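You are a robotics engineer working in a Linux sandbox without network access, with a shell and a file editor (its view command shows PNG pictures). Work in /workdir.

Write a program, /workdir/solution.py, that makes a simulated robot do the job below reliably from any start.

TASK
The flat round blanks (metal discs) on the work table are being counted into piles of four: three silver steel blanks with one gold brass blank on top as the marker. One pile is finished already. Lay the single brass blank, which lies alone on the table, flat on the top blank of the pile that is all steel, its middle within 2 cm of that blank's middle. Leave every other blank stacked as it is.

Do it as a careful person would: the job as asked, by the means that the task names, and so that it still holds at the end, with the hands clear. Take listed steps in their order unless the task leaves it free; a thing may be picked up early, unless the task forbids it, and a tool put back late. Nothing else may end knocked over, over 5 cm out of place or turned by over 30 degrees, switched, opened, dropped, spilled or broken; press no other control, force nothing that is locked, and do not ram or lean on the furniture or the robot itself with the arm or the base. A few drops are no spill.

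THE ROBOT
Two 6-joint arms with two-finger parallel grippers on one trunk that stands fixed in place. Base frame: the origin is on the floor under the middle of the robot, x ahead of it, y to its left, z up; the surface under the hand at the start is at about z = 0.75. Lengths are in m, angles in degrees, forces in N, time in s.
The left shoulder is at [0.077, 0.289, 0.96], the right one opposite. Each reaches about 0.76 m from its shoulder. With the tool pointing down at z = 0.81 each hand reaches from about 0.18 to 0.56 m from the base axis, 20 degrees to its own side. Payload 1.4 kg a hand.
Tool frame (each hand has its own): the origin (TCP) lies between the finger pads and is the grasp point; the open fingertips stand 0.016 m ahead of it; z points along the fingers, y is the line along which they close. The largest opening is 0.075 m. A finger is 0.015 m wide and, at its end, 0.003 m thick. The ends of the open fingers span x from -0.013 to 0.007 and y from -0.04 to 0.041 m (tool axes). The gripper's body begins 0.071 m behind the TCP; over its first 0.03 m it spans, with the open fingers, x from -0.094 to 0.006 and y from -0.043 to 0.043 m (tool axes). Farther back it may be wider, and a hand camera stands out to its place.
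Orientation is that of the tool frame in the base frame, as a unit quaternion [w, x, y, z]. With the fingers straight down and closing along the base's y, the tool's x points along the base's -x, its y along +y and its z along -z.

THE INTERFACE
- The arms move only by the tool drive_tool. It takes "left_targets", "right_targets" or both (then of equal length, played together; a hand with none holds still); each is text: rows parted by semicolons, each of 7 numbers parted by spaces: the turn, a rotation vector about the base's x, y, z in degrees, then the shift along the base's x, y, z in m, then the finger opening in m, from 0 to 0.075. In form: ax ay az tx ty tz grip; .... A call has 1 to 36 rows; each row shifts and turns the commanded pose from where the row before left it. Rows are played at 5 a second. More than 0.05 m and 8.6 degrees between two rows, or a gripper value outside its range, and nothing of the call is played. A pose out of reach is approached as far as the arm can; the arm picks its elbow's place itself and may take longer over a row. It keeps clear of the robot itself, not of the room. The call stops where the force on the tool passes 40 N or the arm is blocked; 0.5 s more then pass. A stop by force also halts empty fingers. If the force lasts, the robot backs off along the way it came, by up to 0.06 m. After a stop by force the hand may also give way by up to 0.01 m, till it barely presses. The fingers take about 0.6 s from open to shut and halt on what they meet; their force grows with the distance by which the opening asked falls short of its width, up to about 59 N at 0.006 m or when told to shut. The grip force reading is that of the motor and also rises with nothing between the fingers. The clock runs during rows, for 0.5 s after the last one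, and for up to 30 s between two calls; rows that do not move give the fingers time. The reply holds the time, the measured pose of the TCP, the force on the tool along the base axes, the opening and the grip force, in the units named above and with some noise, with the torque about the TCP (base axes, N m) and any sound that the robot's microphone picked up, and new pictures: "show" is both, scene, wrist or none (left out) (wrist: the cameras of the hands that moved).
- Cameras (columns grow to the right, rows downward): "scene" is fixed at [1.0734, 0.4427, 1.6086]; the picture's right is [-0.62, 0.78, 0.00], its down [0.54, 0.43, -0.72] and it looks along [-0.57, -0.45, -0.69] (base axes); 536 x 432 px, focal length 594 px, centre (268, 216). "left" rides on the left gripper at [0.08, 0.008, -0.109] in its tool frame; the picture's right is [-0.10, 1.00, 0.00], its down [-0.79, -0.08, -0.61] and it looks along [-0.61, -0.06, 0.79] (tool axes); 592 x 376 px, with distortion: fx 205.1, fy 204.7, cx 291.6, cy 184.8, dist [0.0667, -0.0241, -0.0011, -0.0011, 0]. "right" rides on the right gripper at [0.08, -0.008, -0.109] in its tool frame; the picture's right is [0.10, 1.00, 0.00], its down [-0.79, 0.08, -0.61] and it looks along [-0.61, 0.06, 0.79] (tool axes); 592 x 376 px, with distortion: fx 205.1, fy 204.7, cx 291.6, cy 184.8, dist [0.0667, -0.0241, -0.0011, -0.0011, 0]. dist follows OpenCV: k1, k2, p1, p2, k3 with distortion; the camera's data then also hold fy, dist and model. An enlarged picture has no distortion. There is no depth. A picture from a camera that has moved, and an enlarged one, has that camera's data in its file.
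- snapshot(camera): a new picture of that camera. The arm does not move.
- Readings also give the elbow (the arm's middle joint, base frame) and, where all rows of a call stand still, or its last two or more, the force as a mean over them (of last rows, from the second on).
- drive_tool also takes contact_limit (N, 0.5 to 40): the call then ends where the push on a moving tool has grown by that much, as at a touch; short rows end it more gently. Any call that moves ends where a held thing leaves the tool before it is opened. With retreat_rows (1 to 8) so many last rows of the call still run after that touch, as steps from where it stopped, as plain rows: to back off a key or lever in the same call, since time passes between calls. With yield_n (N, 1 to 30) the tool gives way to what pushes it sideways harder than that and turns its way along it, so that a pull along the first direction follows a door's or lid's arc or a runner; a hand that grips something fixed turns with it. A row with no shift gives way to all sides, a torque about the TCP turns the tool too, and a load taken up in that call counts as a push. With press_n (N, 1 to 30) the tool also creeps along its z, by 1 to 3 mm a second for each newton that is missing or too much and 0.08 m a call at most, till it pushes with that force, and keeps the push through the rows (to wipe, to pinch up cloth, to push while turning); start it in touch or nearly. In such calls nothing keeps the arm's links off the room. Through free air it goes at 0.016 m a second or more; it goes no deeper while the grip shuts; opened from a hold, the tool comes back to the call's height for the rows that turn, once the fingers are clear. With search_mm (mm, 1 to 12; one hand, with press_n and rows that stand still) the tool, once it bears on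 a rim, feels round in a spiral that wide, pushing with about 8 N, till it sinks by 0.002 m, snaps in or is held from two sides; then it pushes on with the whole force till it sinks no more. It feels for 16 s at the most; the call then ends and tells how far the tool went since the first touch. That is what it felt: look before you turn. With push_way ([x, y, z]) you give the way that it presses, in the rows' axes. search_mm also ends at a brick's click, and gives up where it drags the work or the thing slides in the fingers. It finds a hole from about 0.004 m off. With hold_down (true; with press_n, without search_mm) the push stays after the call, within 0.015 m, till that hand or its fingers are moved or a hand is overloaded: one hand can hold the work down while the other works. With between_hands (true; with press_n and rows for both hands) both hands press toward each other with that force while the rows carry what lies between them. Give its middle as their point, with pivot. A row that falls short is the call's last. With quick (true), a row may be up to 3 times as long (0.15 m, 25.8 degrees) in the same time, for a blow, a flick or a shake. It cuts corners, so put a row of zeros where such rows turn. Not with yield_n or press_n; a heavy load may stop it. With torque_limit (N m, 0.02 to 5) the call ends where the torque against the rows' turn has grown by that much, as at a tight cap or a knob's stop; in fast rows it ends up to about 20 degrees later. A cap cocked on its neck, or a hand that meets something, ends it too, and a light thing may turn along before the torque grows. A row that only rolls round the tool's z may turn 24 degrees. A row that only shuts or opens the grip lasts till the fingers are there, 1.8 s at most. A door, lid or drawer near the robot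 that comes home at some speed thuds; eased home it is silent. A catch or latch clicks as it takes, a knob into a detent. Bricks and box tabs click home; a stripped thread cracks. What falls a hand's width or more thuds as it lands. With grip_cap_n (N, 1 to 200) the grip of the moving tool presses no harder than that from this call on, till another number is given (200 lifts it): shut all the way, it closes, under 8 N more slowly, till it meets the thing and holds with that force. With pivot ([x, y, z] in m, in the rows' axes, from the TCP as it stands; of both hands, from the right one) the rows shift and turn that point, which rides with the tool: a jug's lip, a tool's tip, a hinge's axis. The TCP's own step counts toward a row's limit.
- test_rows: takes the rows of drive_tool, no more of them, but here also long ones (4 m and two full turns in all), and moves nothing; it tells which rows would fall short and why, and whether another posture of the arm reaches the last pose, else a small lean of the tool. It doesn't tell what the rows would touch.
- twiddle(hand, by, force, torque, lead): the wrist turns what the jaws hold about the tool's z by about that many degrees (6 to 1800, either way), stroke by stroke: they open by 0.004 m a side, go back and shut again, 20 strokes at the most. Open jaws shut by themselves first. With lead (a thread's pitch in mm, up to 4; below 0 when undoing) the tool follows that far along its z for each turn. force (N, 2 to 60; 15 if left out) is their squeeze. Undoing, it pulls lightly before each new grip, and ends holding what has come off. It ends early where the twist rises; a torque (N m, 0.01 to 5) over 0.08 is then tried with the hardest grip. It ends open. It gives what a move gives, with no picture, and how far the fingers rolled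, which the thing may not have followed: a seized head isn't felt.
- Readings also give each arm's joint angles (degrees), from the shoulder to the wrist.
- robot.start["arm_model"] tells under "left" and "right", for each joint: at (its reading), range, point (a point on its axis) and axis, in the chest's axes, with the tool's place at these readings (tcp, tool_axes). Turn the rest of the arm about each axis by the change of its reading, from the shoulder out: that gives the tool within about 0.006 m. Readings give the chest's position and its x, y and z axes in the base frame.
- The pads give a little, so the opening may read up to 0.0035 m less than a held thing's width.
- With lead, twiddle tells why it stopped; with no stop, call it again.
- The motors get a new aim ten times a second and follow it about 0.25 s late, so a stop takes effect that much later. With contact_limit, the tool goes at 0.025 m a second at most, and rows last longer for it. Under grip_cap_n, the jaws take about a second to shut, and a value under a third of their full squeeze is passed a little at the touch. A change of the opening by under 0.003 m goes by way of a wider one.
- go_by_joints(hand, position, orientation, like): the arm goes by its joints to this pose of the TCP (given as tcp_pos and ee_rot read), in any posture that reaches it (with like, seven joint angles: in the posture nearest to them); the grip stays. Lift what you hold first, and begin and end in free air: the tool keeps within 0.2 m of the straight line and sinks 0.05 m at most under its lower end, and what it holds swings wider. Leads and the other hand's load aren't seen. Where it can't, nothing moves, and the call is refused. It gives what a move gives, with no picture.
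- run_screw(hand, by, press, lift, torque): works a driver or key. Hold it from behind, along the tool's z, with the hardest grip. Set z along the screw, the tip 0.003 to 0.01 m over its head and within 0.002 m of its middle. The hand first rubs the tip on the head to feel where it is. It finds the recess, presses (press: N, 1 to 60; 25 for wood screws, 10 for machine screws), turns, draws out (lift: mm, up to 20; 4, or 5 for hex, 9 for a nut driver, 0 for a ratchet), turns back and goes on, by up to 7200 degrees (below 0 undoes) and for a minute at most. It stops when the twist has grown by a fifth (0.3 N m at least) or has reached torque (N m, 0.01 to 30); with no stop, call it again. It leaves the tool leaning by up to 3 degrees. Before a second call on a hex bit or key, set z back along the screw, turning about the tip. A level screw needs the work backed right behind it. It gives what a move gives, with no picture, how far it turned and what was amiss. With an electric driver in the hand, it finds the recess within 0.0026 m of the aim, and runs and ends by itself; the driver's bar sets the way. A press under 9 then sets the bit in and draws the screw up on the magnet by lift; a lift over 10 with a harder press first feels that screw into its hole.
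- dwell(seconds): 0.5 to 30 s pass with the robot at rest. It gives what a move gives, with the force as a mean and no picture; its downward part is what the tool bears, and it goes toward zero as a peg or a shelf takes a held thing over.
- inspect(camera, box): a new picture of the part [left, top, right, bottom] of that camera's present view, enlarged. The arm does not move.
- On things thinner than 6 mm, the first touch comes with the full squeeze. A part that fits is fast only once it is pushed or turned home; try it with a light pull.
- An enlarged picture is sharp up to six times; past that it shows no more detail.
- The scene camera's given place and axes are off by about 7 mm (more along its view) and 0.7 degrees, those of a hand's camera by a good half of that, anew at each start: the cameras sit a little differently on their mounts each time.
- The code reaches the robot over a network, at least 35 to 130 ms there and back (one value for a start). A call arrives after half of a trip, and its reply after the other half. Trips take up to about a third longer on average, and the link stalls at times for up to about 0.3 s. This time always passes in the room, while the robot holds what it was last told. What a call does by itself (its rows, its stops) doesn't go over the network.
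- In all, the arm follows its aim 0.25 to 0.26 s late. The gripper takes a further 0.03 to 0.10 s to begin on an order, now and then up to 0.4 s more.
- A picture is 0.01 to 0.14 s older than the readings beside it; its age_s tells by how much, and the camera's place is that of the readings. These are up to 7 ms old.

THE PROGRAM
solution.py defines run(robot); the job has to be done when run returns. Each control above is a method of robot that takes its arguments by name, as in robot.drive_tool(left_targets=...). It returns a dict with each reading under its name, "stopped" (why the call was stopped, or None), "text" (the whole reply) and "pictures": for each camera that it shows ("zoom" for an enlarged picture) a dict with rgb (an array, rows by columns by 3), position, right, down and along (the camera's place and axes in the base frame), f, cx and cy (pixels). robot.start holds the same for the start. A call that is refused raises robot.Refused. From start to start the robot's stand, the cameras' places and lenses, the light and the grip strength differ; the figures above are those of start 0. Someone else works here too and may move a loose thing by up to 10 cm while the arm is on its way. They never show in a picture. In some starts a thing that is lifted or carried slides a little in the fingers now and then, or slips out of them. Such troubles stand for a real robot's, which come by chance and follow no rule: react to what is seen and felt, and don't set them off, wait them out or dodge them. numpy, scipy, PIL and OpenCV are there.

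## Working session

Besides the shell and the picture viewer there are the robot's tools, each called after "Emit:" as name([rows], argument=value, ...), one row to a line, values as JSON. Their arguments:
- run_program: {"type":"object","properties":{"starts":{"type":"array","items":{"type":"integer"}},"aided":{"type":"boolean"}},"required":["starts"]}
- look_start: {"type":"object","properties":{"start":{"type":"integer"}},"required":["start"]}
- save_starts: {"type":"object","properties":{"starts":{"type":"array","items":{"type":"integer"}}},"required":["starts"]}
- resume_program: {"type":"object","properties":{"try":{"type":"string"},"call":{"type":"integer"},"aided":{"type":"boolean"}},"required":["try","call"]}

Start 0 reads:
clock: 0.0
left_tcp_pos: [0.3197, 0.0947, 0.9196]
left_ee_rot: [0.0, 0.0, 1.0, -0.005]
left_force: [0.0, 0.0, -0.3]
left_ft_torque: [0.01, 0.01, 0.0]
left_grip_width: 0.0749
left_finger_force: 0.0
left_joint angles: [33.9, 21.6, 0.0, 92.6, 65.5, 89.6, 33.8]
left_elbow: [0.157, 0.235, 1.205]
right_tcp_pos: [0.3942, -0.2431, 0.9182]
right_ee_rot: [0.002, 0.0, 1.0, -0.002]
right_force: [-0.2, -0.1, 0.1]
right_ft_torque: [0.0, 0.01, 0.02]
right_grip_width: 0.0749
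right_finger_force: 0.0
right_joint angles: [8.6, 25.3, 0.0, 87.6, 66.9, 90.3, 8.6]
right_elbow: [0.1909, -0.2802, 1.1989]
chest position: [-0.0, 0.0, 0.9601]
chest axes: [[1.0, 0.0, 0.0], [0.0, 1.0, 0.0], [0.0, 0.0, 1.0]]
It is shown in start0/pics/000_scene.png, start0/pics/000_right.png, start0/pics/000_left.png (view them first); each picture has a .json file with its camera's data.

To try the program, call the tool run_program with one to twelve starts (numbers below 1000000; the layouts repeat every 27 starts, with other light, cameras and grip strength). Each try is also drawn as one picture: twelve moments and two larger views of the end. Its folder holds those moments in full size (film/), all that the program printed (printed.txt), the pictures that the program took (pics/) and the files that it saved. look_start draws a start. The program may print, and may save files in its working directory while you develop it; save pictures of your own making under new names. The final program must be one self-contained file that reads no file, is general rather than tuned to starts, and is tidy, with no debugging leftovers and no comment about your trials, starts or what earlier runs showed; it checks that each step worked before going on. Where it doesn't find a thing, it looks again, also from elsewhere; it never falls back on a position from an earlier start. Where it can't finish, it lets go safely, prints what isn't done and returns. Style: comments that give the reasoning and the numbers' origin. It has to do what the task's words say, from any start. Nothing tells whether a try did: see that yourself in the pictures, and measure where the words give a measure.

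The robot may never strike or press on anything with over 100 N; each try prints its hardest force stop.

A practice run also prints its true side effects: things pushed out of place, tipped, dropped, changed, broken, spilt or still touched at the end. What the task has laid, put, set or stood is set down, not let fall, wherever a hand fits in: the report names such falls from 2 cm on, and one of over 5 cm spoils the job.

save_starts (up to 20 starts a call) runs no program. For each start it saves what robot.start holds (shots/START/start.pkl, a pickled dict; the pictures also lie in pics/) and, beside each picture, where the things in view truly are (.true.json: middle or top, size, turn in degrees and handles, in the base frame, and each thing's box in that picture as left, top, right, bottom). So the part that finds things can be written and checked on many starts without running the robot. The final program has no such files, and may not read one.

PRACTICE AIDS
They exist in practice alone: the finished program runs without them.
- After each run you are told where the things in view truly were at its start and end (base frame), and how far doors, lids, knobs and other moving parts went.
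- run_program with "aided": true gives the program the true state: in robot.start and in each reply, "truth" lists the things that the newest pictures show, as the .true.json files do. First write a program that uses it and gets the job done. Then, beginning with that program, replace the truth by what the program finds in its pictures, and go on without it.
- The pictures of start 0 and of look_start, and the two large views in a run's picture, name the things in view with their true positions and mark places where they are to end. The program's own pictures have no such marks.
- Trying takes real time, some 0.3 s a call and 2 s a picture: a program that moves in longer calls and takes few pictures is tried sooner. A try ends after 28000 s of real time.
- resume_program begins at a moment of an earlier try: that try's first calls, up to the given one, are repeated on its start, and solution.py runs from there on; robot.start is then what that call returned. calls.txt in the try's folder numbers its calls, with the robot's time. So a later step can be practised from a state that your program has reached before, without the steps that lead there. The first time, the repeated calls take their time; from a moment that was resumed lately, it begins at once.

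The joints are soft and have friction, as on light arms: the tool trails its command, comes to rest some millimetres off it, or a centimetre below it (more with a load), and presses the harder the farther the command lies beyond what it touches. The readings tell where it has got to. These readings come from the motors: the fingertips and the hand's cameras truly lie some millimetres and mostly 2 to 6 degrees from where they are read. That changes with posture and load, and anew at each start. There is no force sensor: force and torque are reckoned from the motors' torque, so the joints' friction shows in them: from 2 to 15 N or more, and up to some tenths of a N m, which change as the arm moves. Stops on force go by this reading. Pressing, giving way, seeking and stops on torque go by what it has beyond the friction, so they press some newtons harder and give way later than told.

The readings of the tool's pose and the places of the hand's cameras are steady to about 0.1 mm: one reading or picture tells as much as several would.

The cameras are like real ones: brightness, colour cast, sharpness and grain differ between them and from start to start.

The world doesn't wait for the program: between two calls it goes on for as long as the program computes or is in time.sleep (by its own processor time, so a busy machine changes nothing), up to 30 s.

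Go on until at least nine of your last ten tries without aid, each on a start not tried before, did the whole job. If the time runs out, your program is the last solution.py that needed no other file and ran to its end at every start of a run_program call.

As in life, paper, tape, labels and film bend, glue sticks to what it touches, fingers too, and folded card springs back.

```bash
cd /workdir; ls -laR . | head -50; cat start0/pics/*.json; nproc; python3 -V
```

```text
.:
total 16
drwxr-xr-x  4 agent agent 4096 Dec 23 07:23 .
drwxr-xr-x 22 root  root  4096 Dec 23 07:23 ..
drwxr-xr-x  2 agent agent 4096 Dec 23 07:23 pics
drwxr-xr-x  3 agent agent 4096 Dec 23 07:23 start0

./pics:
total 8
drwxr-xr-x 2 agent agent 4096 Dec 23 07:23 .
drwxr-xr-x 4 agent agent 4096 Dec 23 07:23 ..

./start0:
total 12
drwxr-xr-x 3 agent agent 4096 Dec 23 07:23 .
drwxr-xr-x 4 agent agent 4096 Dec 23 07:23 ..
drwxr-xr-x 2 agent agent 4096 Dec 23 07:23 pics

./start0/pics:
total 900
drwxr-xr-x 2 agent agent   4096 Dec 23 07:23 .
drwxr-xr-x 3 agent agent   4096 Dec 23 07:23 ..
-rw-r--r-- 1 agent agent    279 Jan  1  1970 000_left.json
-rw-r--r-- 1 agent agent 267883 Jan  1  1970 000_left.png
-rw-r--r-- 1 agent agent    280 Jan  1  1970 000_right.json
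-rw-r--r-- 1 agent agent 243202 Jan  1  1970 000_right.png
-rw-r--r-- 1 agent agent    196 Jan  1  1970 000_scene.json
-rw-r--r-- 1 agent agent 381479 Jan  1  1970 000_scene.png
{"position": [0.2391, 0.1037, 1.0289], "right": [0.0987, 0.995, -0.0111], "down": [0.7865, -0.0712, 0.6135], "along": [0.6096, -0.0694, -0.7897], "f": 205.1, "cx": 291.6, "cy": 184.8, "fy": 204.7, "dist": [0.0667, -0.0241, -0.0011, -0.0011, 0], "model": "radial", "age_s": 0.043}{"position": [0.3147, -0.2507, 1.0273], "right": [-0.0973, 0.9952, -0.0061], "down": [0.7847, 0.0805, 0.6146], "along": [0.6122, 0.0551, -0.7888], "f": 205.1, "cx": 291.6, "cy": 184.8, "fy": 204.7, "dist": [0.0667, -0.0241, -0.0011, -0.0011, 0], "model": "radial", "age_s": 0.033}{"position": [1.0734, 0.4427, 1.6086], "right": [-0.6229, 0.7823, 0.0], "down": [0.5398, 0.4298, -0.7238], "along": [-0.5662, -0.4509, -0.69], "f": 593.5, "cx": 268.0, "cy": 216.0, "age_s": 0.102}2
Python 3.13.15
```

View /workdir/start0/pics/000_scene.png

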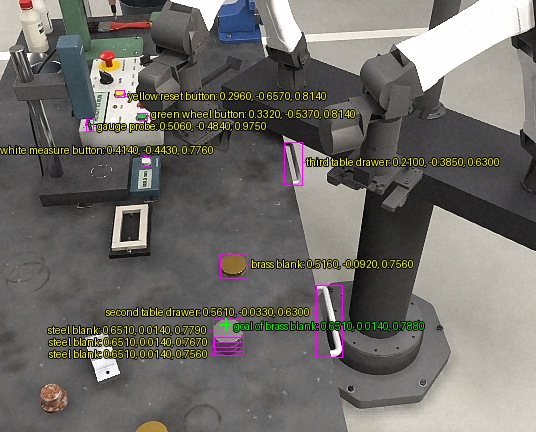

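View /workdir/start0/pics/000_right.png

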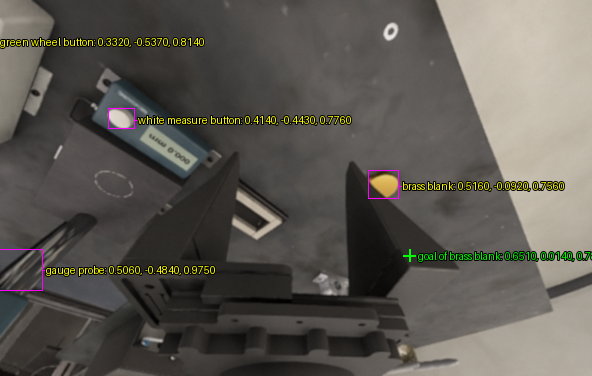

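View /workdir/start0/pics/000_left.png

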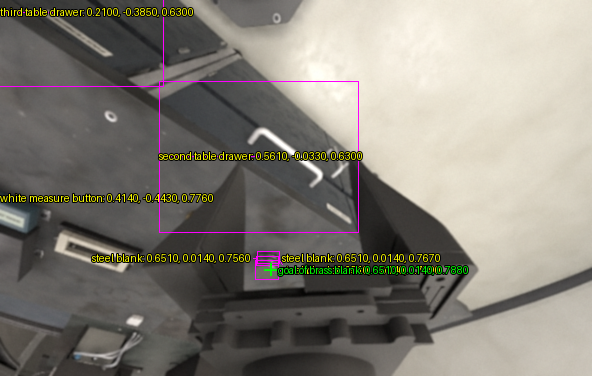

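Emit:
save_starts(starts=[0,1,2,3,4,5,6,7,8,9,10,11,12,13,14,15,16,17,18,19])

```text
shots/0: start.pkl, pics/000_scene.true.json, pics/000_right.true.json, pics/000_left.true.json
shots/1: start.pkl, pics/000_scene.true.json, pics/000_right.true.json, pics/000_left.true.json
shots/2: start.pkl, pics/000_scene.true.json, pics/000_right.true.json, pics/000_left.true.json
shots/3: start.pkl, pics/000_scene.true.json, pics/000_right.true.json, pics/000_left.true.json
shots/4: start.pkl, pics/000_scene.true.json, pics/000_right.true.json, pics/000_left.true.json
shots/5: start.pkl, pics/000_scene.true.json, pics/000_right.true.json, pics/000_left.true.json
shots/6: start.pkl, pics/000_scene.true.json, pics/000_right.true.json, pics/000_left.true.json
shots/7: start.pkl, pics/000_scene.true.json, pics/000_right.true.json, pics/000_left.true.json
shots/8: start.pkl, pics/000_scene.true.json, pics/000_right.true.json, pics/000_left.true.json
shots/9: start.pkl, pics/000_scene.true.json, pics/000_right.true.json, pics/000_left.true.json
shots/10: start.pkl, pics/000_scene.true.json, pics/000_right.true.json, pics/000_left.true.json
shots/11: start.pkl, pics/000_scene.true.json, pics/000_right.true.json, pics/000_left.true.json
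shots/12: start.pkl, pics/000_scene.true.json, pics/000_right.true.json, pics/000_left.true.json
shots/13: start.pkl, pics/000_scene.true.json, pics/000_right.true.json, pics/000_left.true.json
shots/14: start.pkl, pics/000_scene.true.json, pics/000_right.true.json, pics/000_left.true.json
shots/15: start.pkl, pics/000_scene.true.json, pics/000_right.true.json, pics/000_left.true.json
shots/16: start.pkl, pics/000_scene.true.json, pics/000_right.true.json, pics/000_left.true.json
shots/17: start.pkl, pics/000_scene.true.json, pics/000_right.true.json, pics/000_left.true.json
shots/18: start.pkl, pics/000_scene.true.json, pics/000_right.true.json, pics/000_left.true.json
shots/19: start.pkl, pics/000_scene.true.json, pics/000_right.true.json, pics/000_left.true.json
```

Emit:
save_starts(starts=[20,21,22,23,24,25,26,27,28,29,30,31,32,33,34,35,36,37,38,39])

```text
shots/20: start.pkl, pics/000_scene.true.json, pics/000_right.true.json, pics/000_left.true.json
shots/21: start.pkl, pics/000_scene.true.json, pics/000_right.true.json, pics/000_left.true.json
shots/22: start.pkl, pics/000_scene.true.json, pics/000_right.true.json, pics/000_left.true.json
shots/23: start.pkl, pics/000_scene.true.json, pics/000_right.true.json, pics/000_left.true.json
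shots/24: start.pkl, pics/000_scene.true.json, pics/000_right.true.json, pics/000_left.true.json
shots/25: start.pkl, pics/000_scene.true.json, pics/000_right.true.json, pics/000_left.true.json
shots/26: start.pkl, pics/000_scene.true.json, pics/000_right.true.json, pics/000_left.true.json
shots/27: start.pkl, pics/000_scene.true.json, pics/000_right.true.json, pics/000_left.true.json
shots/28: start.pkl, pics/000_scene.true.json, pics/000_right.true.json, pics/000_left.true.json
shots/29: start.pkl, pics/000_scene.true.json, pics/000_right.true.json, pics/000_left.true.json
shots/30: start.pkl, pics/000_scene.true.json, pics/000_right.true.json, pics/000_left.true.json
shots/31: start.pkl, pics/000_scene.true.json, pics/000_right.true.json, pics/000_left.true.json
shots/32: start.pkl, pics/000_scene.true.json, pics/000_right.true.json, pics/000_left.true.json
shots/33: start.pkl, pics/000_scene.true.json, pics/000_right.true.json, pics/000_left.true.json
shots/34: start.pkl, pics/000_scene.true.json, pics/000_right.true.json, pics/000_left.true.json
shots/35: start.pkl, pics/000_scene.true.json, pics/000_right.true.json, pics/000_left.true.json
shots/36: start.pkl, pics/000_scene.true.json, pics/000_right.true.json, pics/000_left.true.json
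shots/37: start.pkl, pics/000_scene.true.json, pics/000_right.true.json, pics/000_left.true.json
shots/38: start.pkl, pics/000_scene.true.json, pics/000_right.true.json, pics/000_left.true.json
shots/39: start.pkl, pics/000_scene.true.json, pics/000_right.true.json, pics/000_left.true.json
```

```bash
cd /workdir; ls shots shots/0 shots/0/pics; cat shots/0/pics/000_scene.true.json; python3 -c "
import pickle
d=pickle.load(open('shots/0/start.pkl','rb'))
for k,v in d.items():
    if k=='pictures':
        for c,p in v.items():
            print(c,{a:(b if a!='rgb' else b.shape) for a,b in p.items()})
    else: print(k,':',v)
"
```

```text
shots:
0
1
10
11
12
13
14
15
16
17
18
19
2
20
21
22
23
24
25
26
27
28
29
3
30
31
32
33
34
35
36
37
38
39
4
5
6
7
8
9

shots/0:
pics
start.pkl

shots/0/pics:
000_left.json
000_left.png
000_left.true.json
000_right.json
000_right.png
000_right.true.json
000_scene.json
000_scene.png
000_scene.true.json
{"time_s": 0.0, "things": [{"name": "brass blank", "centre": [0.516, -0.092, 0.756], "size": [0.05, 0.05, 0.012], "yaw": -135.0, "tilt": 0, "foot_top_z": [0.75, 0.762], "box": [220, 254, 247, 278]}, {"name": "steel blank", "centre": [0.651, 0.014, 0.779], "size": [0.05, 0.05, 0.012], "yaw": -135.0, "tilt": 0, "foot_top_z": [0.773, 0.785], "box": [213, 319, 243, 347]}, {"name": "white measure button", "centre": [0.414, -0.443, 0.776], "handles": [[0.414, -0.443, 0.781]], "moves": "slides", "axis": [0.0, 0.0, -1.0], "now": -0.0, "shut_open": [0.0, 0.004], "box": [141, 157, 151, 166]}, {"name": "gauge probe", "centre": [0.506, -0.484, 0.975], "moves": "slides", "axis": [0.0, 0.0, -1.0], "now": 0.0, "shut_open": [0.0, 0.11], "box": [86, 119, 93, 131]}, {"name": "green wheel button", "centre": [0.332, -0.537, 0.814], "handles": [[0.332, -0.537,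 0.819]], "moves": "slides", "axis": [0.0, 0.0, -1.0], "now": -0.0, "shut_open": [0.0, 0.004], "box": [137, 113, 147, 120]}, {"name": "third table drawer", "centre": [0.21, -0.385, 0.63], "handles": [[0.087, -0.261, 0.66]], "moves": "slides", "axis": [-0.71, 0.71, 0.0], "now": 0.0, "shut_open": [0.0, 0.34], "box": [284, 142, 302, 185]}, {"name": "steel blank", "centre": [0.651, 0.014, 0.767], "size": [0.05, 0.05, 0.012], "yaw": -135.0, "tilt": 0, "foot_top_z": [0.762, 0.773], "box": [214, 337, 243, 351]}, {"name": "steel blank", "centre": [0.651, 0.014, 0.756], "size": [0.05, 0.05, 0.012], "yaw": -135.0, "tilt": 0, "foot_top_z": [0.75, 0.762], "box": [214, 342, 243, 355]}, {"name": "second table drawer", "centre": [0.561, -0.033, 0.63], "handles": [[0.438, 0.09, 0.66]], "moves": "slides", "axis": [-0.71, 0.71, 0.0], "now": 0.0, "shut_open": [0.0, 0.34], "box": [316, 285, 342, 357]}, {"name": "yellow reset button", "centre": [0.296, -0.657, 0.814], "handles": [[0.296, -0.657, 0.819]], "moves": "slides", "axis": [0.0, 0.0, -1.0], "now": -0.0, "shut_open": [0.0, 0.004], "box": [115, 90, 124, 97]}]}stopped : None
text : clock: 0.0
left_tcp_pos: [0.3197, 0.0947, 0.9196]
left_ee_rot: [0.0, 0.0, 1.0, -0.005]
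left_force: [0.0, 0.0, -0.3]
left_ft_torque: [0.01, 0.01, 0.0]
left_grip_width: 0.0749
left_finger_force: 0.0
left_joint angles: [33.9, 21.6, 0.0, 92.6, 65.5, 89.6, 33.8]
left_elbow: [0.157, 0.235, 1.205]
right_tcp_pos: [0.3942, -0.2431, 0.9182]
right_ee_rot: [0.002, 0.0, 1.0, -0.002]
right_force: [-0.2, -0.1, 0.1]
right_ft_torque: [0.0, 0.01, 0.02]
right_grip_width: 0.0749
right_finger_force: 0.0
right_joint angles: [8.6, 25.3, 0.0, 87.6, 66.9, 90.3, 8.6]
right_elbow: [0.1909, -0.2802, 1.1989]
chest position: [-0.0, 0.0, 0.9601]
chest axes: [[1.0, 0.0, 0.0], [0.0, 1.0, 0.0], [0.0, 0.0, 1.0]]
clock : 0.0
left_tcp_pos : [0.3197, 0.0947, 0.9196]
left_ee_rot : [0.0, 0.0, 1.0, -0.005]
left_force : [0.0, 0.0, -0.3]
left_ft_torque : [0.01, 0.01, 0.0]
left_grip_width : 0.0749
left_finger_force : 0.0
left_joint angles : [33.9, 21.6, 0.0, 92.6, 65.5, 89.6, 33.8]
left_elbow : [0.157, 0.235, 1.205]
right_tcp_pos : [0.3942, -0.2431, 0.9182]
right_ee_rot : [0.002, 0.0, 1.0, -0.002]
right_force : [-0.2, -0.1, 0.1]
right_ft_torque : [0.0, 0.01, 0.02]
right_grip_width : 0.0749
right_finger_force : 0.0
right_joint angles : [8.6, 25.3, 0.0, 87.6, 66.9, 90.3, 8.6]
right_elbow : [0.1909, -0.2802, 1.1989]
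chest position : [-0.0, 0.0, 0.9601]
chest axes : [[1.0, 0.0, 0.0], [0.0, 1.0, 0.0], [0.0, 0.0, 1.0]]
scene {'position': array([1.0734, 0.4427, 1.6086]), 'right': array([-0.6229,  0.7823,  0.    ]), 'down': array([ 0.5398,  0.4298, -0.7238]), 'along': array([-0.5662, -0.4509, -0.69  ]), 'f': 593.5, 'cx': 268.0, 'cy': 216.0, 'age_s': 0.102, 'rgb': (432, 536, 3)}
right {'position': array([ 0.3147, -0.2507,  1.0273]), 'right': array([-0.0973,  0.9952, -0.0061]), 'down': array([0.7847, 0.0805, 0.6146]), 'along': array([ 0.6122,  0.0551, -0.7888]), 'f': 205.1, 'cx': 291.6, 'cy': 184.8, 'fy': 204.7, 'dist': array([ 0.0667, -0.0241, -0.0011, -0.0011,  0.    ]), 'model': 'radial', 'age_s': 0.033, 'rgb': (376, 592, 3)}
left {'position': array([0.2391, 0.1037, 1.0289]), 'right': array([ 0.0987,  0.995 , -0.0111]), 'down': array([ 0.7865, -0.0712,  0.6135]), 'along': array([ 0.6096, -0.0694, -0.7897]), 'f': 205.1, 'cx': 291.6, 'cy': 184.8, 'fy': 204.7, 'dist': array([ 0.0667, -0.0241, -0.0011, -0.0011,  0.    ]), 'model': 'radial', 'age_s': 0.043, 'rgb': (376, 592, 3)}
arm_model : {'left': {'at': [33.88, 21.61, 0.0, 92.57, 65.48, 89.55, 33.84], 'range': [[-148.0, 173.0], [-88.0, 118.0], [0.0, 0.0], [2.0, 175.0], [-88.0, 88.0], [2.0, 178.0], [-118.0, 118.0]], 'point': [[0.06, 0.3, -0.0409], [0.0766, 0.2888, 0.0], [0.0766, 0.2888, 0.0], [0.1573, 0.2346, 0.2454], [0.3633, 0.0963, 0.1998], [0.3964, 0.0741, 0.126], [0.3637, 0.0957, 0.0905]], 'axis': [[0.0, 0.0, -1.0], [0.5575, 0.8302, 0.0], [0.0, 0.0, 0.0], [0.5575, 0.8302, 0.0], [0.5575, 0.8302, 0.0], [0.8302, -0.5575, 0.0059], [-0.0005, 0.0098, 1.0]], 'slides': [False, False, False, False, False, False, False], 'tcp': [0.3197, 0.0945, -0.0405], 'tool_axes': [[-1.0, 0.0008, -0.0005], [0.0008, 1.0, -0.0098], [0.0005, -0.0098, -1.0]]}, 'right':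 {'at': [8.63, 25.29, 0.0, 87.62, 66.92, 90.28, 8.6], 'range': [[-148.0, 173.0], [-88.0, 118.0], [0.0, 0.0], [2.0, 175.0], [-88.0, 88.0], [2.0, 178.0], [-118.0, 118.0]], 'point': [[0.06, -0.3, -0.0409], [0.0798, -0.297, 0.0], [0.0798, -0.297, 0.0], [0.1913, -0.2801, 0.2387], [0.4375, -0.2427, 0.1986], [0.4768, -0.2368, 0.1248], [0.4378, -0.2428, 0.0893]], 'axis': [[0.0, 0.0, 1.0], [-0.15, 0.9887, 0.0], [0.0, 0.0, 0.0], [-0.15, 0.9887, 0.0], [-0.15, 0.9887, 0.0], [-0.9887, -0.15, -0.0031], [0.0038, -0.0043, -1.0]], 'slides': [False, False, False, False, False, False, False], 'tcp': [0.3943, -0.2434, -0.0418], 'tool_axes': [[-1.0, -0.0004, -0.0038], [-0.0004, 1.0, -0.0043], [0.0038, -0.0043, -1.0]]}}
```

```bash
cd /workdir; cat > tab.py <<'E'
import json,pickle,numpy as np,sys
for s in range(40):
    d=pickle.load(open(f'shots/{s}/start.pkl','rb'))
    th={}
    for c in ['scene','left','right']:
        for t in json.load(open(f'shots/{s}/pics/000_{c}.true.json'))['things']:
            if 'blank' in t['name']:
                th.setdefault((t['name'][:5],tuple(t['centre']),tuple(t['size'][1:]),t['yaw']),[]).append(c[0])
    print(s,'L',d['left_tcp_pos'],'R',d['right_tcp_pos'],'cam',d['pictures']['scene']['position'],d['pictures']['scene']['f'],d['pictures']['scene']['rgb'].shape)
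    for k,v in sorted(th.items(),key=lambda k:k[0][1]):
        print('    ',k,''.join(v))
E
python3 tab.py
python3 -c "
from PIL import Image
for k in range(3):
    im=Image.new('RGB',(536*3,432*3))
    for i in range(9):
        im.paste(Image.open(f'shots/{k*9+i}/pics/000_scene.png'),(i%3*536,i//3*432))
    im.save(f'm{k}.png')
"
```

```text
0 L [0.3197, 0.0947, 0.9196] R [0.3942, -0.2431, 0.9182] cam [1.0734 0.4427 1.6086] 593.5 (432, 536, 3)
     ('brass', (0.516, -0.092, 0.756), (0.05, 0.012), -135.0) slr
     ('steel', (0.651, 0.014, 0.756), (0.05, 0.012), -135.0) slr
     ('steel', (0.651, 0.014, 0.767), (0.05, 0.012), -135.0) slr
     ('steel', (0.651, 0.014, 0.779), (0.05, 0.012), -135.0) slr
1 L [0.2846, 0.1743, 0.9895] R [0.3685, -0.1376, 0.9188] cam [1.0467 0.0602 1.2484] 593.5 (432, 536, 3)
     ('brass', (0.516, -0.021, 0.756), (0.05, 0.012), -135.0) slr
     ('steel', (0.651, 0.085, 0.756), (0.05, 0.012), -135.0) slr
     ('steel', (0.651, 0.085, 0.767), (0.05, 0.012), -135.0) slr
     ('steel', (0.651, 0.085, 0.779), (0.05, 0.012), -135.0) slr
2 L [0.255, 0.1008, 1.0117] R [0.3576, -0.168, 0.919] cam [0.8322 0.3344 1.3641] 564.4 (432, 536, 3)
     ('brass', (0.481, -0.057, 0.756), (0.05, 0.012), -135.0) slr
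     ('steel', (0.615, 0.049, 0.756), (0.05, 0.012), -135.0) slr
     ('steel', (0.615, 0.049, 0.767), (0.05, 0.012), -135.0) slr
     ('steel', (0.615, 0.049, 0.779), (0.05, 0.012), -135.0) slr
3 L [0.2639, 0.0666, 0.9713] R [0.281, -0.1802, 1.0173] cam [ 0.8925 -0.3216  1.3504] 593.5 (432, 536, 3)
     ('brass', (0.516, -0.092, 0.756), (0.05, 0.012), -135.0) slr
     ('steel', (0.651, 0.014, 0.756), (0.05, 0.012), -135.0) slr
     ('steel', (0.651, 0.014, 0.767), (0.05, 0.012), -135.0) slr
     ('steel', (0.651, 0.014, 0.779), (0.05, 0.012), -135.0) slr
4 L [0.3081, 0.13, 1.0001] R [0.3582, -0.1621, 0.9185] cam [0.86   0.2267 1.4373] 526.8 (432, 536, 3)
     ('brass', (0.516, -0.021, 0.756), (0.05, 0.012), -135.0) slr
     ('steel', (0.651, 0.085, 0.756), (0.05, 0.012), -135.0) slr
     ('steel', (0.651, 0.085, 0.767), (0.05, 0.012), -135.0) slr
     ('steel', (0.651, 0.085, 0.779), (0.05, 0.012), -135.0) slr
5 L [0.2949, 0.1591, 0.9729] R [0.3438, -0.1882, 0.9671] cam [0.9467 0.0602 1.3448] 557.5 (432, 536, 3)
     ('brass', (0.481, -0.057, 0.756), (0.05, 0.012), -135.0) slr
     ('steel', (0.615, 0.049, 0.756), (0.05, 0.012), -135.0) slr
     ('steel', (0.615, 0.049, 0.767), (0.05, 0.012), -135.0) slr
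     ('steel', (0.615, 0.049, 0.779), (0.05, 0.012), -135.0) slr
6 L [0.3629, 0.1545, 0.9189] R [0.2991, -0.1449, 1.0174] cam [1.2207 0.3341 1.517 ] 593.5 (432, 536, 3)
     ('brass', (0.516, -0.092, 0.756), (0.05, 0.012), -135.0) slr
     ('steel', (0.651, 0.014, 0.756), (0.05, 0.012), -135.0) slr
     ('steel', (0.651, 0.014, 0.767), (0.05, 0.012), -135.0) slr
     ('steel', (0.651, 0.014, 0.779), (0.05, 0.012), -135.0) slr
7 L [0.3704, 0.1418, 0.919] R [0.3062, -0.1297, 1.0034] cam [0.8436 0.2474 1.4382] 529.9 (432, 536, 3)
     ('brass', (0.516, -0.021, 0.756), (0.05, 0.012), -135.0) slr
     ('steel', (0.651, 0.085, 0.756), (0.05, 0.012), -135.0) slr
     ('steel', (0.651, 0.085, 0.767), (0.05, 0.012), -135.0) slr
     ('steel', (0.651, 0.085, 0.779), (0.05, 0.012), -135.0) slr
8 L [0.3953, 0.1779, 0.9192] R [0.359, -0.1623, 0.9186] cam [0.7864 0.2228 1.4478] 533.5 (432, 536, 3)
     ('brass', (0.481, -0.057, 0.756), (0.05, 0.012), -135.0) slr
     ('steel', (0.615, 0.049, 0.756), (0.05, 0.012), -135.0) slr
     ('steel', (0.615, 0.049, 0.767), (0.05, 0.012), -135.0) slr
     ('steel', (0.615, 0.049, 0.779), (0.05, 0.012), -135.0) slr
9 L [0.3215, 0.0925, 0.9416] R [0.3586, -0.1641, 0.9534] cam [1.2529 0.0162 1.5658] 593.5 (432, 536, 3)
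     ('brass', (0.516, -0.092, 0.756), (0.05, 0.012), -135.0) slr
     ('steel', (0.651, 0.014, 0.756), (0.05, 0.012), -135.0) slr
     ('steel', (0.651, 0.014, 0.767), (0.05, 0.012), -135.0) slr
     ('steel', (0.651, 0.014, 0.779), (0.05, 0.012), -135.0) slr
10 L [0.3088, 0.1258, 0.9857] R [0.2605, -0.0781, 0.9871] cam [0.2214 0.4786 1.4183] 593.5 (432, 536, 3)
     ('brass', (0.516, -0.021, 0.756), (0.05, 0.012), -135.0) slr
     ('steel', (0.651, 0.085, 0.756), (0.05, 0.012), -135.0) slr
     ('steel', (0.651, 0.085, 0.767), (0.05, 0.012), -135.0) slr
     ('steel', (0.651, 0.085, 0.779), (0.05, 0.012), -135.0) slr
11 L [0.3066, 0.1341, 1.0042] R [0.3155, -0.1066, 0.9461] cam [0.8809 0.2921 1.3403] 557.3 (432, 536, 3)
     ('brass', (0.481, -0.056, 0.756), (0.05, 0.012), -135.0) slr
     ('steel', (0.615, 0.05, 0.756), (0.05, 0.012), -135.0) slr
     ('steel', (0.615, 0.05, 0.767), (0.05, 0.012), -135.0) slr
     ('steel', (0.615, 0.05, 0.779), (0.05, 0.012), -135.0) slr
12 L [0.3655, 0.1473, 0.9414] R [0.3197, -0.0945, 0.9527] cam [0.9958 0.1087 1.3268] 562.6 (432, 536, 3)
     ('brass', (0.516, -0.021, 0.756), (0.05, 0.012), -135.0) slr
     ('steel', (0.651, 0.085, 0.756), (0.05, 0.012), -135.0) slr
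     ('steel', (0.651, 0.085, 0.767), (0.05, 0.012), -135.0) slr
     ('steel', (0.651, 0.085, 0.779), (0.05, 0.012), -135.0) slr
13 L [0.3044, 0.14, 0.9886] R [0.2929, -0.1587, 0.9934] cam [0.9026 0.3317 1.284 ] 579.1 (432, 536, 3)
     ('brass', (0.481, -0.057, 0.756), (0.05, 0.012), -135.0) slr
     ('steel', (0.615, 0.049, 0.756), (0.05, 0.012), -135.0) slr
     ('steel', (0.615, 0.049, 0.767), (0.05, 0.012), -135.0) slr
     ('steel', (0.615, 0.049, 0.779), (0.05, 0.012), -135.0) slr
14 L [0.3115, 0.1202, 0.9954] R [0.364, -0.1524, 0.9186] cam [0.9866 0.0476 1.3428] 569.3 (432, 536, 3)
     ('brass', (0.516, -0.021, 0.756), (0.05, 0.012), -135.0) slr
     ('steel', (0.651, 0.085, 0.756), (0.05, 0.012), -135.0) slr
     ('steel', (0.651, 0.085, 0.767), (0.05, 0.012), -135.0) slr
     ('steel', (0.651, 0.085, 0.779), (0.05, 0.012), -135.0) slr
15 L [0.2942, 0.1574, 1.0136] R [0.3758, -0.1212, 0.9182] cam [0.9716 0.0901 1.3083] 571.1 (432, 536, 3)
     ('brass', (0.481, -0.057, 0.756), (0.05, 0.012), -135.0) slr
     ('steel', (0.615, 0.049, 0.756), (0.05, 0.012), -135.0) slr
     ('steel', (0.615, 0.049, 0.767), (0.05, 0.012), -135.0) slr
     ('steel', (0.615, 0.049, 0.779), (0.05, 0.012), -135.0) slr
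16 L [0.3064, 0.1349, 1.0001] R [0.3691, -0.138, 0.9188] cam [0.9905 0.189  1.315 ] 559.3 (432, 536, 3)
     ('brass', (0.516, -0.021, 0.756), (0.05, 0.012), -135.0) slr
     ('steel', (0.651, 0.085, 0.756), (0.05, 0.012), -135.0) slr
     ('steel', (0.651, 0.085, 0.767), (0.05, 0.012), -135.0) slr
     ('steel', (0.651, 0.085, 0.779), (0.05, 0.012), -135.0) slr
17 L [0.3139, 0.1168, 0.9787] R [0.3007, -0.1436, 0.9964] cam [0.8959 0.3205 1.2969] 572.4 (432, 536, 3)
     ('brass', (0.481, -0.056, 0.756), (0.05, 0.012), -135.0) slr
     ('steel', (0.615, 0.05, 0.756), (0.05, 0.012), -135.0) slr
     ('steel', (0.615, 0.05, 0.767), (0.05, 0.012), -135.0) slr
     ('steel', (0.615, 0.05, 0.779), (0.05, 0.012), -135.0) slr
18 L [0.3138, 0.1159, 0.9802] R [0.3103, -0.1228, 0.9703] cam [0.9162 0.0115 1.3803] 557.7 (432, 536, 3)
     ('brass', (0.481, -0.056, 0.756), (0.05, 0.012), -135.0) slr
     ('steel', (0.615, 0.05, 0.756), (0.05, 0.012), -135.0) slr
     ('steel', (0.615, 0.05, 0.767), (0.05, 0.012), -135.0) slr
     ('steel', (0.615, 0.05, 0.779), (0.05, 0.012), -135.0) slr
19 L [0.3031, 0.1376, 0.9709] R [0.3719, -0.129, 0.9183] cam [0.8638 0.2441 1.383 ] 542.3 (432, 536, 3)
     ('brass', (0.481, -0.057, 0.756), (0.05, 0.012), -135.0) slr
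     ('steel', (0.615, 0.049, 0.756), (0.05, 0.012), -135.0) slr
     ('steel', (0.615, 0.049, 0.767), (0.05, 0.012), -135.0) slr
     ('steel', (0.615, 0.049, 0.779), (0.05, 0.012), -135.0) slr
20 L [0.2944, 0.1591, 0.9732] R [0.362, -0.1547, 0.9184] cam [0.8977 0.2328 1.3588] 549.7 (432, 536, 3)
     ('brass', (0.481, -0.057, 0.756), (0.05, 0.012), -135.0) slr
     ('steel', (0.615, 0.049, 0.756), (0.05, 0.012), -135.0) slr
     ('steel', (0.615, 0.049, 0.767), (0.05, 0.012), -135.0) slr
     ('steel', (0.615, 0.049, 0.779), (0.05, 0.012), -135.0) slr
21 L [0.3694, 0.1406, 0.9186] R [0.4131, -0.2262, 0.9178] cam [0.9443 0.2168 1.3017] 563.1 (432, 536, 3)
     ('brass', (0.481, -0.057, 0.756), (0.05, 0.012), -135.0) slr
     ('steel', (0.615, 0.049, 0.756), (0.05, 0.012), -135.0) slr
     ('steel', (0.615, 0.049, 0.767), (0.05, 0.012), -135.0) slr
     ('steel', (0.615, 0.049, 0.779), (0.05, 0.012), -135.0) slr
22 L [0.3165, 0.1073, 0.9515] R [0.297, -0.153, 1.0039] cam [ 0.6978 -0.3489  1.4288] 593.5 (432, 536, 3)
     ('brass', (0.481, -0.056, 0.756), (0.05, 0.012), -135.0) slr
     ('steel', (0.615, 0.05, 0.756), (0.05, 0.012), -135.0) slr
     ('steel', (0.615, 0.05, 0.767), (0.05, 0.012), -135.0) slr
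     ('steel', (0.615, 0.05, 0.779), (0.05, 0.012), -135.0) slr
23 L [0.3715, 0.1365, 0.9188] R [0.3469, -0.1878, 0.9184] cam [ 0.9194 -0.3157  1.2539] 593.5 (432, 536, 3)
     ('brass', (0.481, -0.057, 0.756), (0.05, 0.012), -135.0) slr
     ('steel', (0.615, 0.049, 0.756), (0.05, 0.012), -135.0) slr
     ('steel', (0.615, 0.049, 0.767), (0.05, 0.012), -135.0) slr
     ('steel', (0.615, 0.049, 0.779), (0.05, 0.012), -135.0) slr
24 L [0.2569, 0.0951, 1.0006] R [0.3106, -0.121, 0.9462] cam [0.8373 0.042  1.4522] 533.7 (432, 536, 3)
     ('brass', (0.481, -0.056, 0.756), (0.05, 0.012), -135.0) slr
     ('steel', (0.615, 0.05, 0.756), (0.05, 0.012), -135.0) slr
     ('steel', (0.615, 0.05, 0.767), (0.05, 0.012), -135.0) slr
     ('steel', (0.615, 0.05, 0.779), (0.05, 0.012), -135.0) slr
25 L [0.3738, 0.1308, 0.919] R [0.3715, -0.1345, 0.9187] cam [ 0.9073 -0.1282  1.3706] 593.5 (432, 536, 3)
     ('brass', (0.481, -0.057, 0.756), (0.05, 0.012), -135.0) slr
     ('steel', (0.615, 0.049, 0.756), (0.05, 0.012), -135.0) slr
     ('steel', (0.615, 0.049, 0.767), (0.05, 0.012), -135.0) slr
     ('steel', (0.615, 0.049, 0.779), (0.05, 0.012), -135.0) slr
26 L [0.3709, 0.1364, 0.9184] R [0.3071, -0.1265, 0.9973] cam [0.9927 0.0417 1.2858] 585.6 (432, 536, 3)
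     ('brass', (0.481, -0.056, 0.756), (0.05, 0.012), -135.0) slr
     ('steel', (0.615, 0.05, 0.756), (0.05, 0.012), -135.0) slr
     ('steel', (0.615, 0.05, 0.767), (0.05, 0.012), -135.0) slr
     ('steel', (0.615, 0.05, 0.779), (0.05, 0.012), -135.0) slr
27 L [0.3611, 0.1619, 0.919] R [0.2496, -0.4736, 1.0142] cam [ 1.0702 -0.0782  1.3073] 575.3 (432, 536, 3)
     ('brass', (0.516, -0.092, 0.756), (0.05, 0.012), -135.0) slr
     ('steel', (0.651, 0.014, 0.756), (0.05, 0.012), -135.0) slr
     ('steel', (0.651, 0.014, 0.767), (0.05, 0.012), -135.0) slr
     ('steel', (0.651, 0.014, 0.779), (0.05, 0.012), -135.0) slr
28 L [0.3008, 0.1436, 1.0058] R [0.2707, -0.4503, 1.007] cam [ 1.0893 -0.1762  1.3396] 522.8 (432, 536, 3)
     ('brass', (0.516, -0.021, 0.756), (0.05, 0.012), -135.0) slr
     ('steel', (0.651, 0.085, 0.756), (0.05, 0.012), -135.0) slr
     ('steel', (0.651, 0.085, 0.767), (0.05, 0.012), -135.0) slr
     ('steel', (0.651, 0.085, 0.779), (0.05, 0.012), -135.0) slr
29 L [0.3722, 0.1349, 0.9192] R [0.261, -0.462, 1.0081] cam [ 1.061  -0.2006  1.3212] 550.1 (432, 536, 3)
     ('brass', (0.481, -0.057, 0.756), (0.05, 0.012), -135.0) slr
     ('steel', (0.615, 0.049, 0.756), (0.05, 0.012), -135.0) slr
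     ('steel', (0.615, 0.049, 0.767), (0.05, 0.012), -135.0) slr
     ('steel', (0.615, 0.049, 0.779), (0.05, 0.012), -135.0) slr
30 L [0.2612, 0.0775, 1.0141] R [0.3473, -0.1872, 0.9183] cam [ 0.8421 -0.307   1.39  ] 591.7 (432, 536, 3)
     ('brass', (0.516, -0.092, 0.756), (0.05, 0.012), -135.0) slr
     ('steel', (0.651, 0.014, 0.756), (0.05, 0.012), -135.0) slr
     ('steel', (0.651, 0.014, 0.767), (0.05, 0.012), -135.0) slr
     ('steel', (0.651, 0.014, 0.779), (0.05, 0.012), -135.0) slr
31 L [0.3629, 0.153, 0.919] R [0.3701, -0.1311, 0.9181] cam [0.8608 0.1259 1.4562] 522.5 (432, 536, 3)
     ('brass', (0.516, -0.021, 0.756), (0.05, 0.012), -135.0) slr
     ('steel', (0.651, 0.085, 0.756), (0.05, 0.012), -135.0) slr
     ('steel', (0.651, 0.085, 0.767), (0.05, 0.012), -135.0) slr
     ('steel', (0.651, 0.085, 0.779), (0.05, 0.012), -135.0) slr
32 L [0.3528, 0.1794, 0.9565] R [0.3601, -0.1569, 0.9185] cam [1.2173 0.0988 1.5633] 593.5 (432, 536, 3)
     ('brass', (0.481, -0.057, 0.756), (0.05, 0.012), -135.0) slr
     ('steel', (0.615, 0.049, 0.756), (0.05, 0.012), -135.0) slr
     ('steel', (0.615, 0.049, 0.767), (0.05, 0.012), -135.0) slr
     ('steel', (0.615, 0.049, 0.779), (0.05, 0.012), -135.0) slr
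33 L [0.3703, 0.1364, 0.9189] R [0.2913, -0.1621, 0.9812] cam [ 1.0331 -0.0577  1.2736] 593.5 (432, 536, 3)
     ('brass', (0.516, -0.092, 0.756), (0.05, 0.012), -135.0) slr
     ('steel', (0.651, 0.014, 0.756), (0.05, 0.012), -135.0) slr
     ('steel', (0.651, 0.014, 0.767), (0.05, 0.012), -135.0) slr
     ('steel', (0.651, 0.014, 0.779), (0.05, 0.012), -135.0) slr
34 L [0.3475, 0.1916, 0.919] R [0.3687, -0.137, 0.9184] cam [1.3347 0.1549 1.4436] 593.5 (432, 536, 3)
     ('brass', (0.516, -0.021, 0.756), (0.05, 0.012), -135.0) slr
     ('steel', (0.651, 0.085, 0.756), (0.05, 0.012), -135.0) slr
     ('steel', (0.651, 0.085, 0.767), (0.05, 0.012), -135.0) slr
     ('steel', (0.651, 0.085, 0.779), (0.05, 0.012), -135.0) slr
35 L [0.3487, 0.1876, 0.9551] R [0.2982, -0.1487, 1.0033] cam [0.823  0.1828 1.4427] 531.6 (432, 536, 3)
     ('brass', (0.481, -0.056, 0.756), (0.05, 0.012), -135.0) slr
     ('steel', (0.615, 0.05, 0.756), (0.05, 0.012), -135.0) slr
     ('steel', (0.615, 0.05, 0.767), (0.05, 0.012), -135.0) slr
     ('steel', (0.615, 0.05, 0.779), (0.05, 0.012), -135.0) slr
36 L [0.306, 0.1338, 0.9916] R [0.2985, -0.1499, 0.9755] cam [0.8789 0.3573 1.3187] 593.5 (432, 536, 3)
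     ('brass', (0.516, -0.092, 0.756), (0.05, 0.012), -135.0) slr
     ('steel', (0.651, 0.014, 0.756), (0.05, 0.012), -135.0) slr
     ('steel', (0.651, 0.014, 0.767), (0.05, 0.012), -135.0) slr
     ('steel', (0.651, 0.014, 0.779), (0.05, 0.012), -135.0) slr
37 L [0.3764, 0.1903, 0.9189] R [0.3671, -0.1446, 0.9188] cam [0.9231 0.2708 1.3603] 542.4 (432, 536, 3)
     ('brass', (0.516, -0.021, 0.756), (0.05, 0.012), -135.0) slr
     ('steel', (0.651, 0.085, 0.756), (0.05, 0.012), -135.0) slr
     ('steel', (0.651, 0.085, 0.767), (0.05, 0.012), -135.0) slr
     ('steel', (0.651, 0.085, 0.779), (0.05, 0.012), -135.0) slr
38 L [0.3142, 0.1153, 0.9684] R [0.3646, -0.1521, 0.9191] cam [0.9013 0.1487 1.3783] 540.9 (432, 536, 3)
     ('brass', (0.481, -0.057, 0.756), (0.05, 0.012), -135.0) slr
     ('steel', (0.615, 0.049, 0.756), (0.05, 0.012), -135.0) slr
     ('steel', (0.615, 0.049, 0.767), (0.05, 0.012), -135.0) slr
     ('steel', (0.615, 0.049, 0.779), (0.05, 0.012), -135.0) slr
39 L [0.3903, 0.1584, 0.9193] R [0.3193, -0.0965, 0.9195] cam [0.8824 0.2401 1.4079] 530.6 (432, 536, 3)
     ('brass', (0.516, -0.021, 0.756), (0.05, 0.012), -135.0) slr
     ('steel', (0.651, 0.085, 0.756), (0.05, 0.012), -135.0) slr
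     ('steel', (0.651, 0.085, 0.767), (0.05, 0.012), -135.0) slr
     ('steel', (0.651, 0.085, 0.779), (0.05, 0.012), -135.0) slr
```

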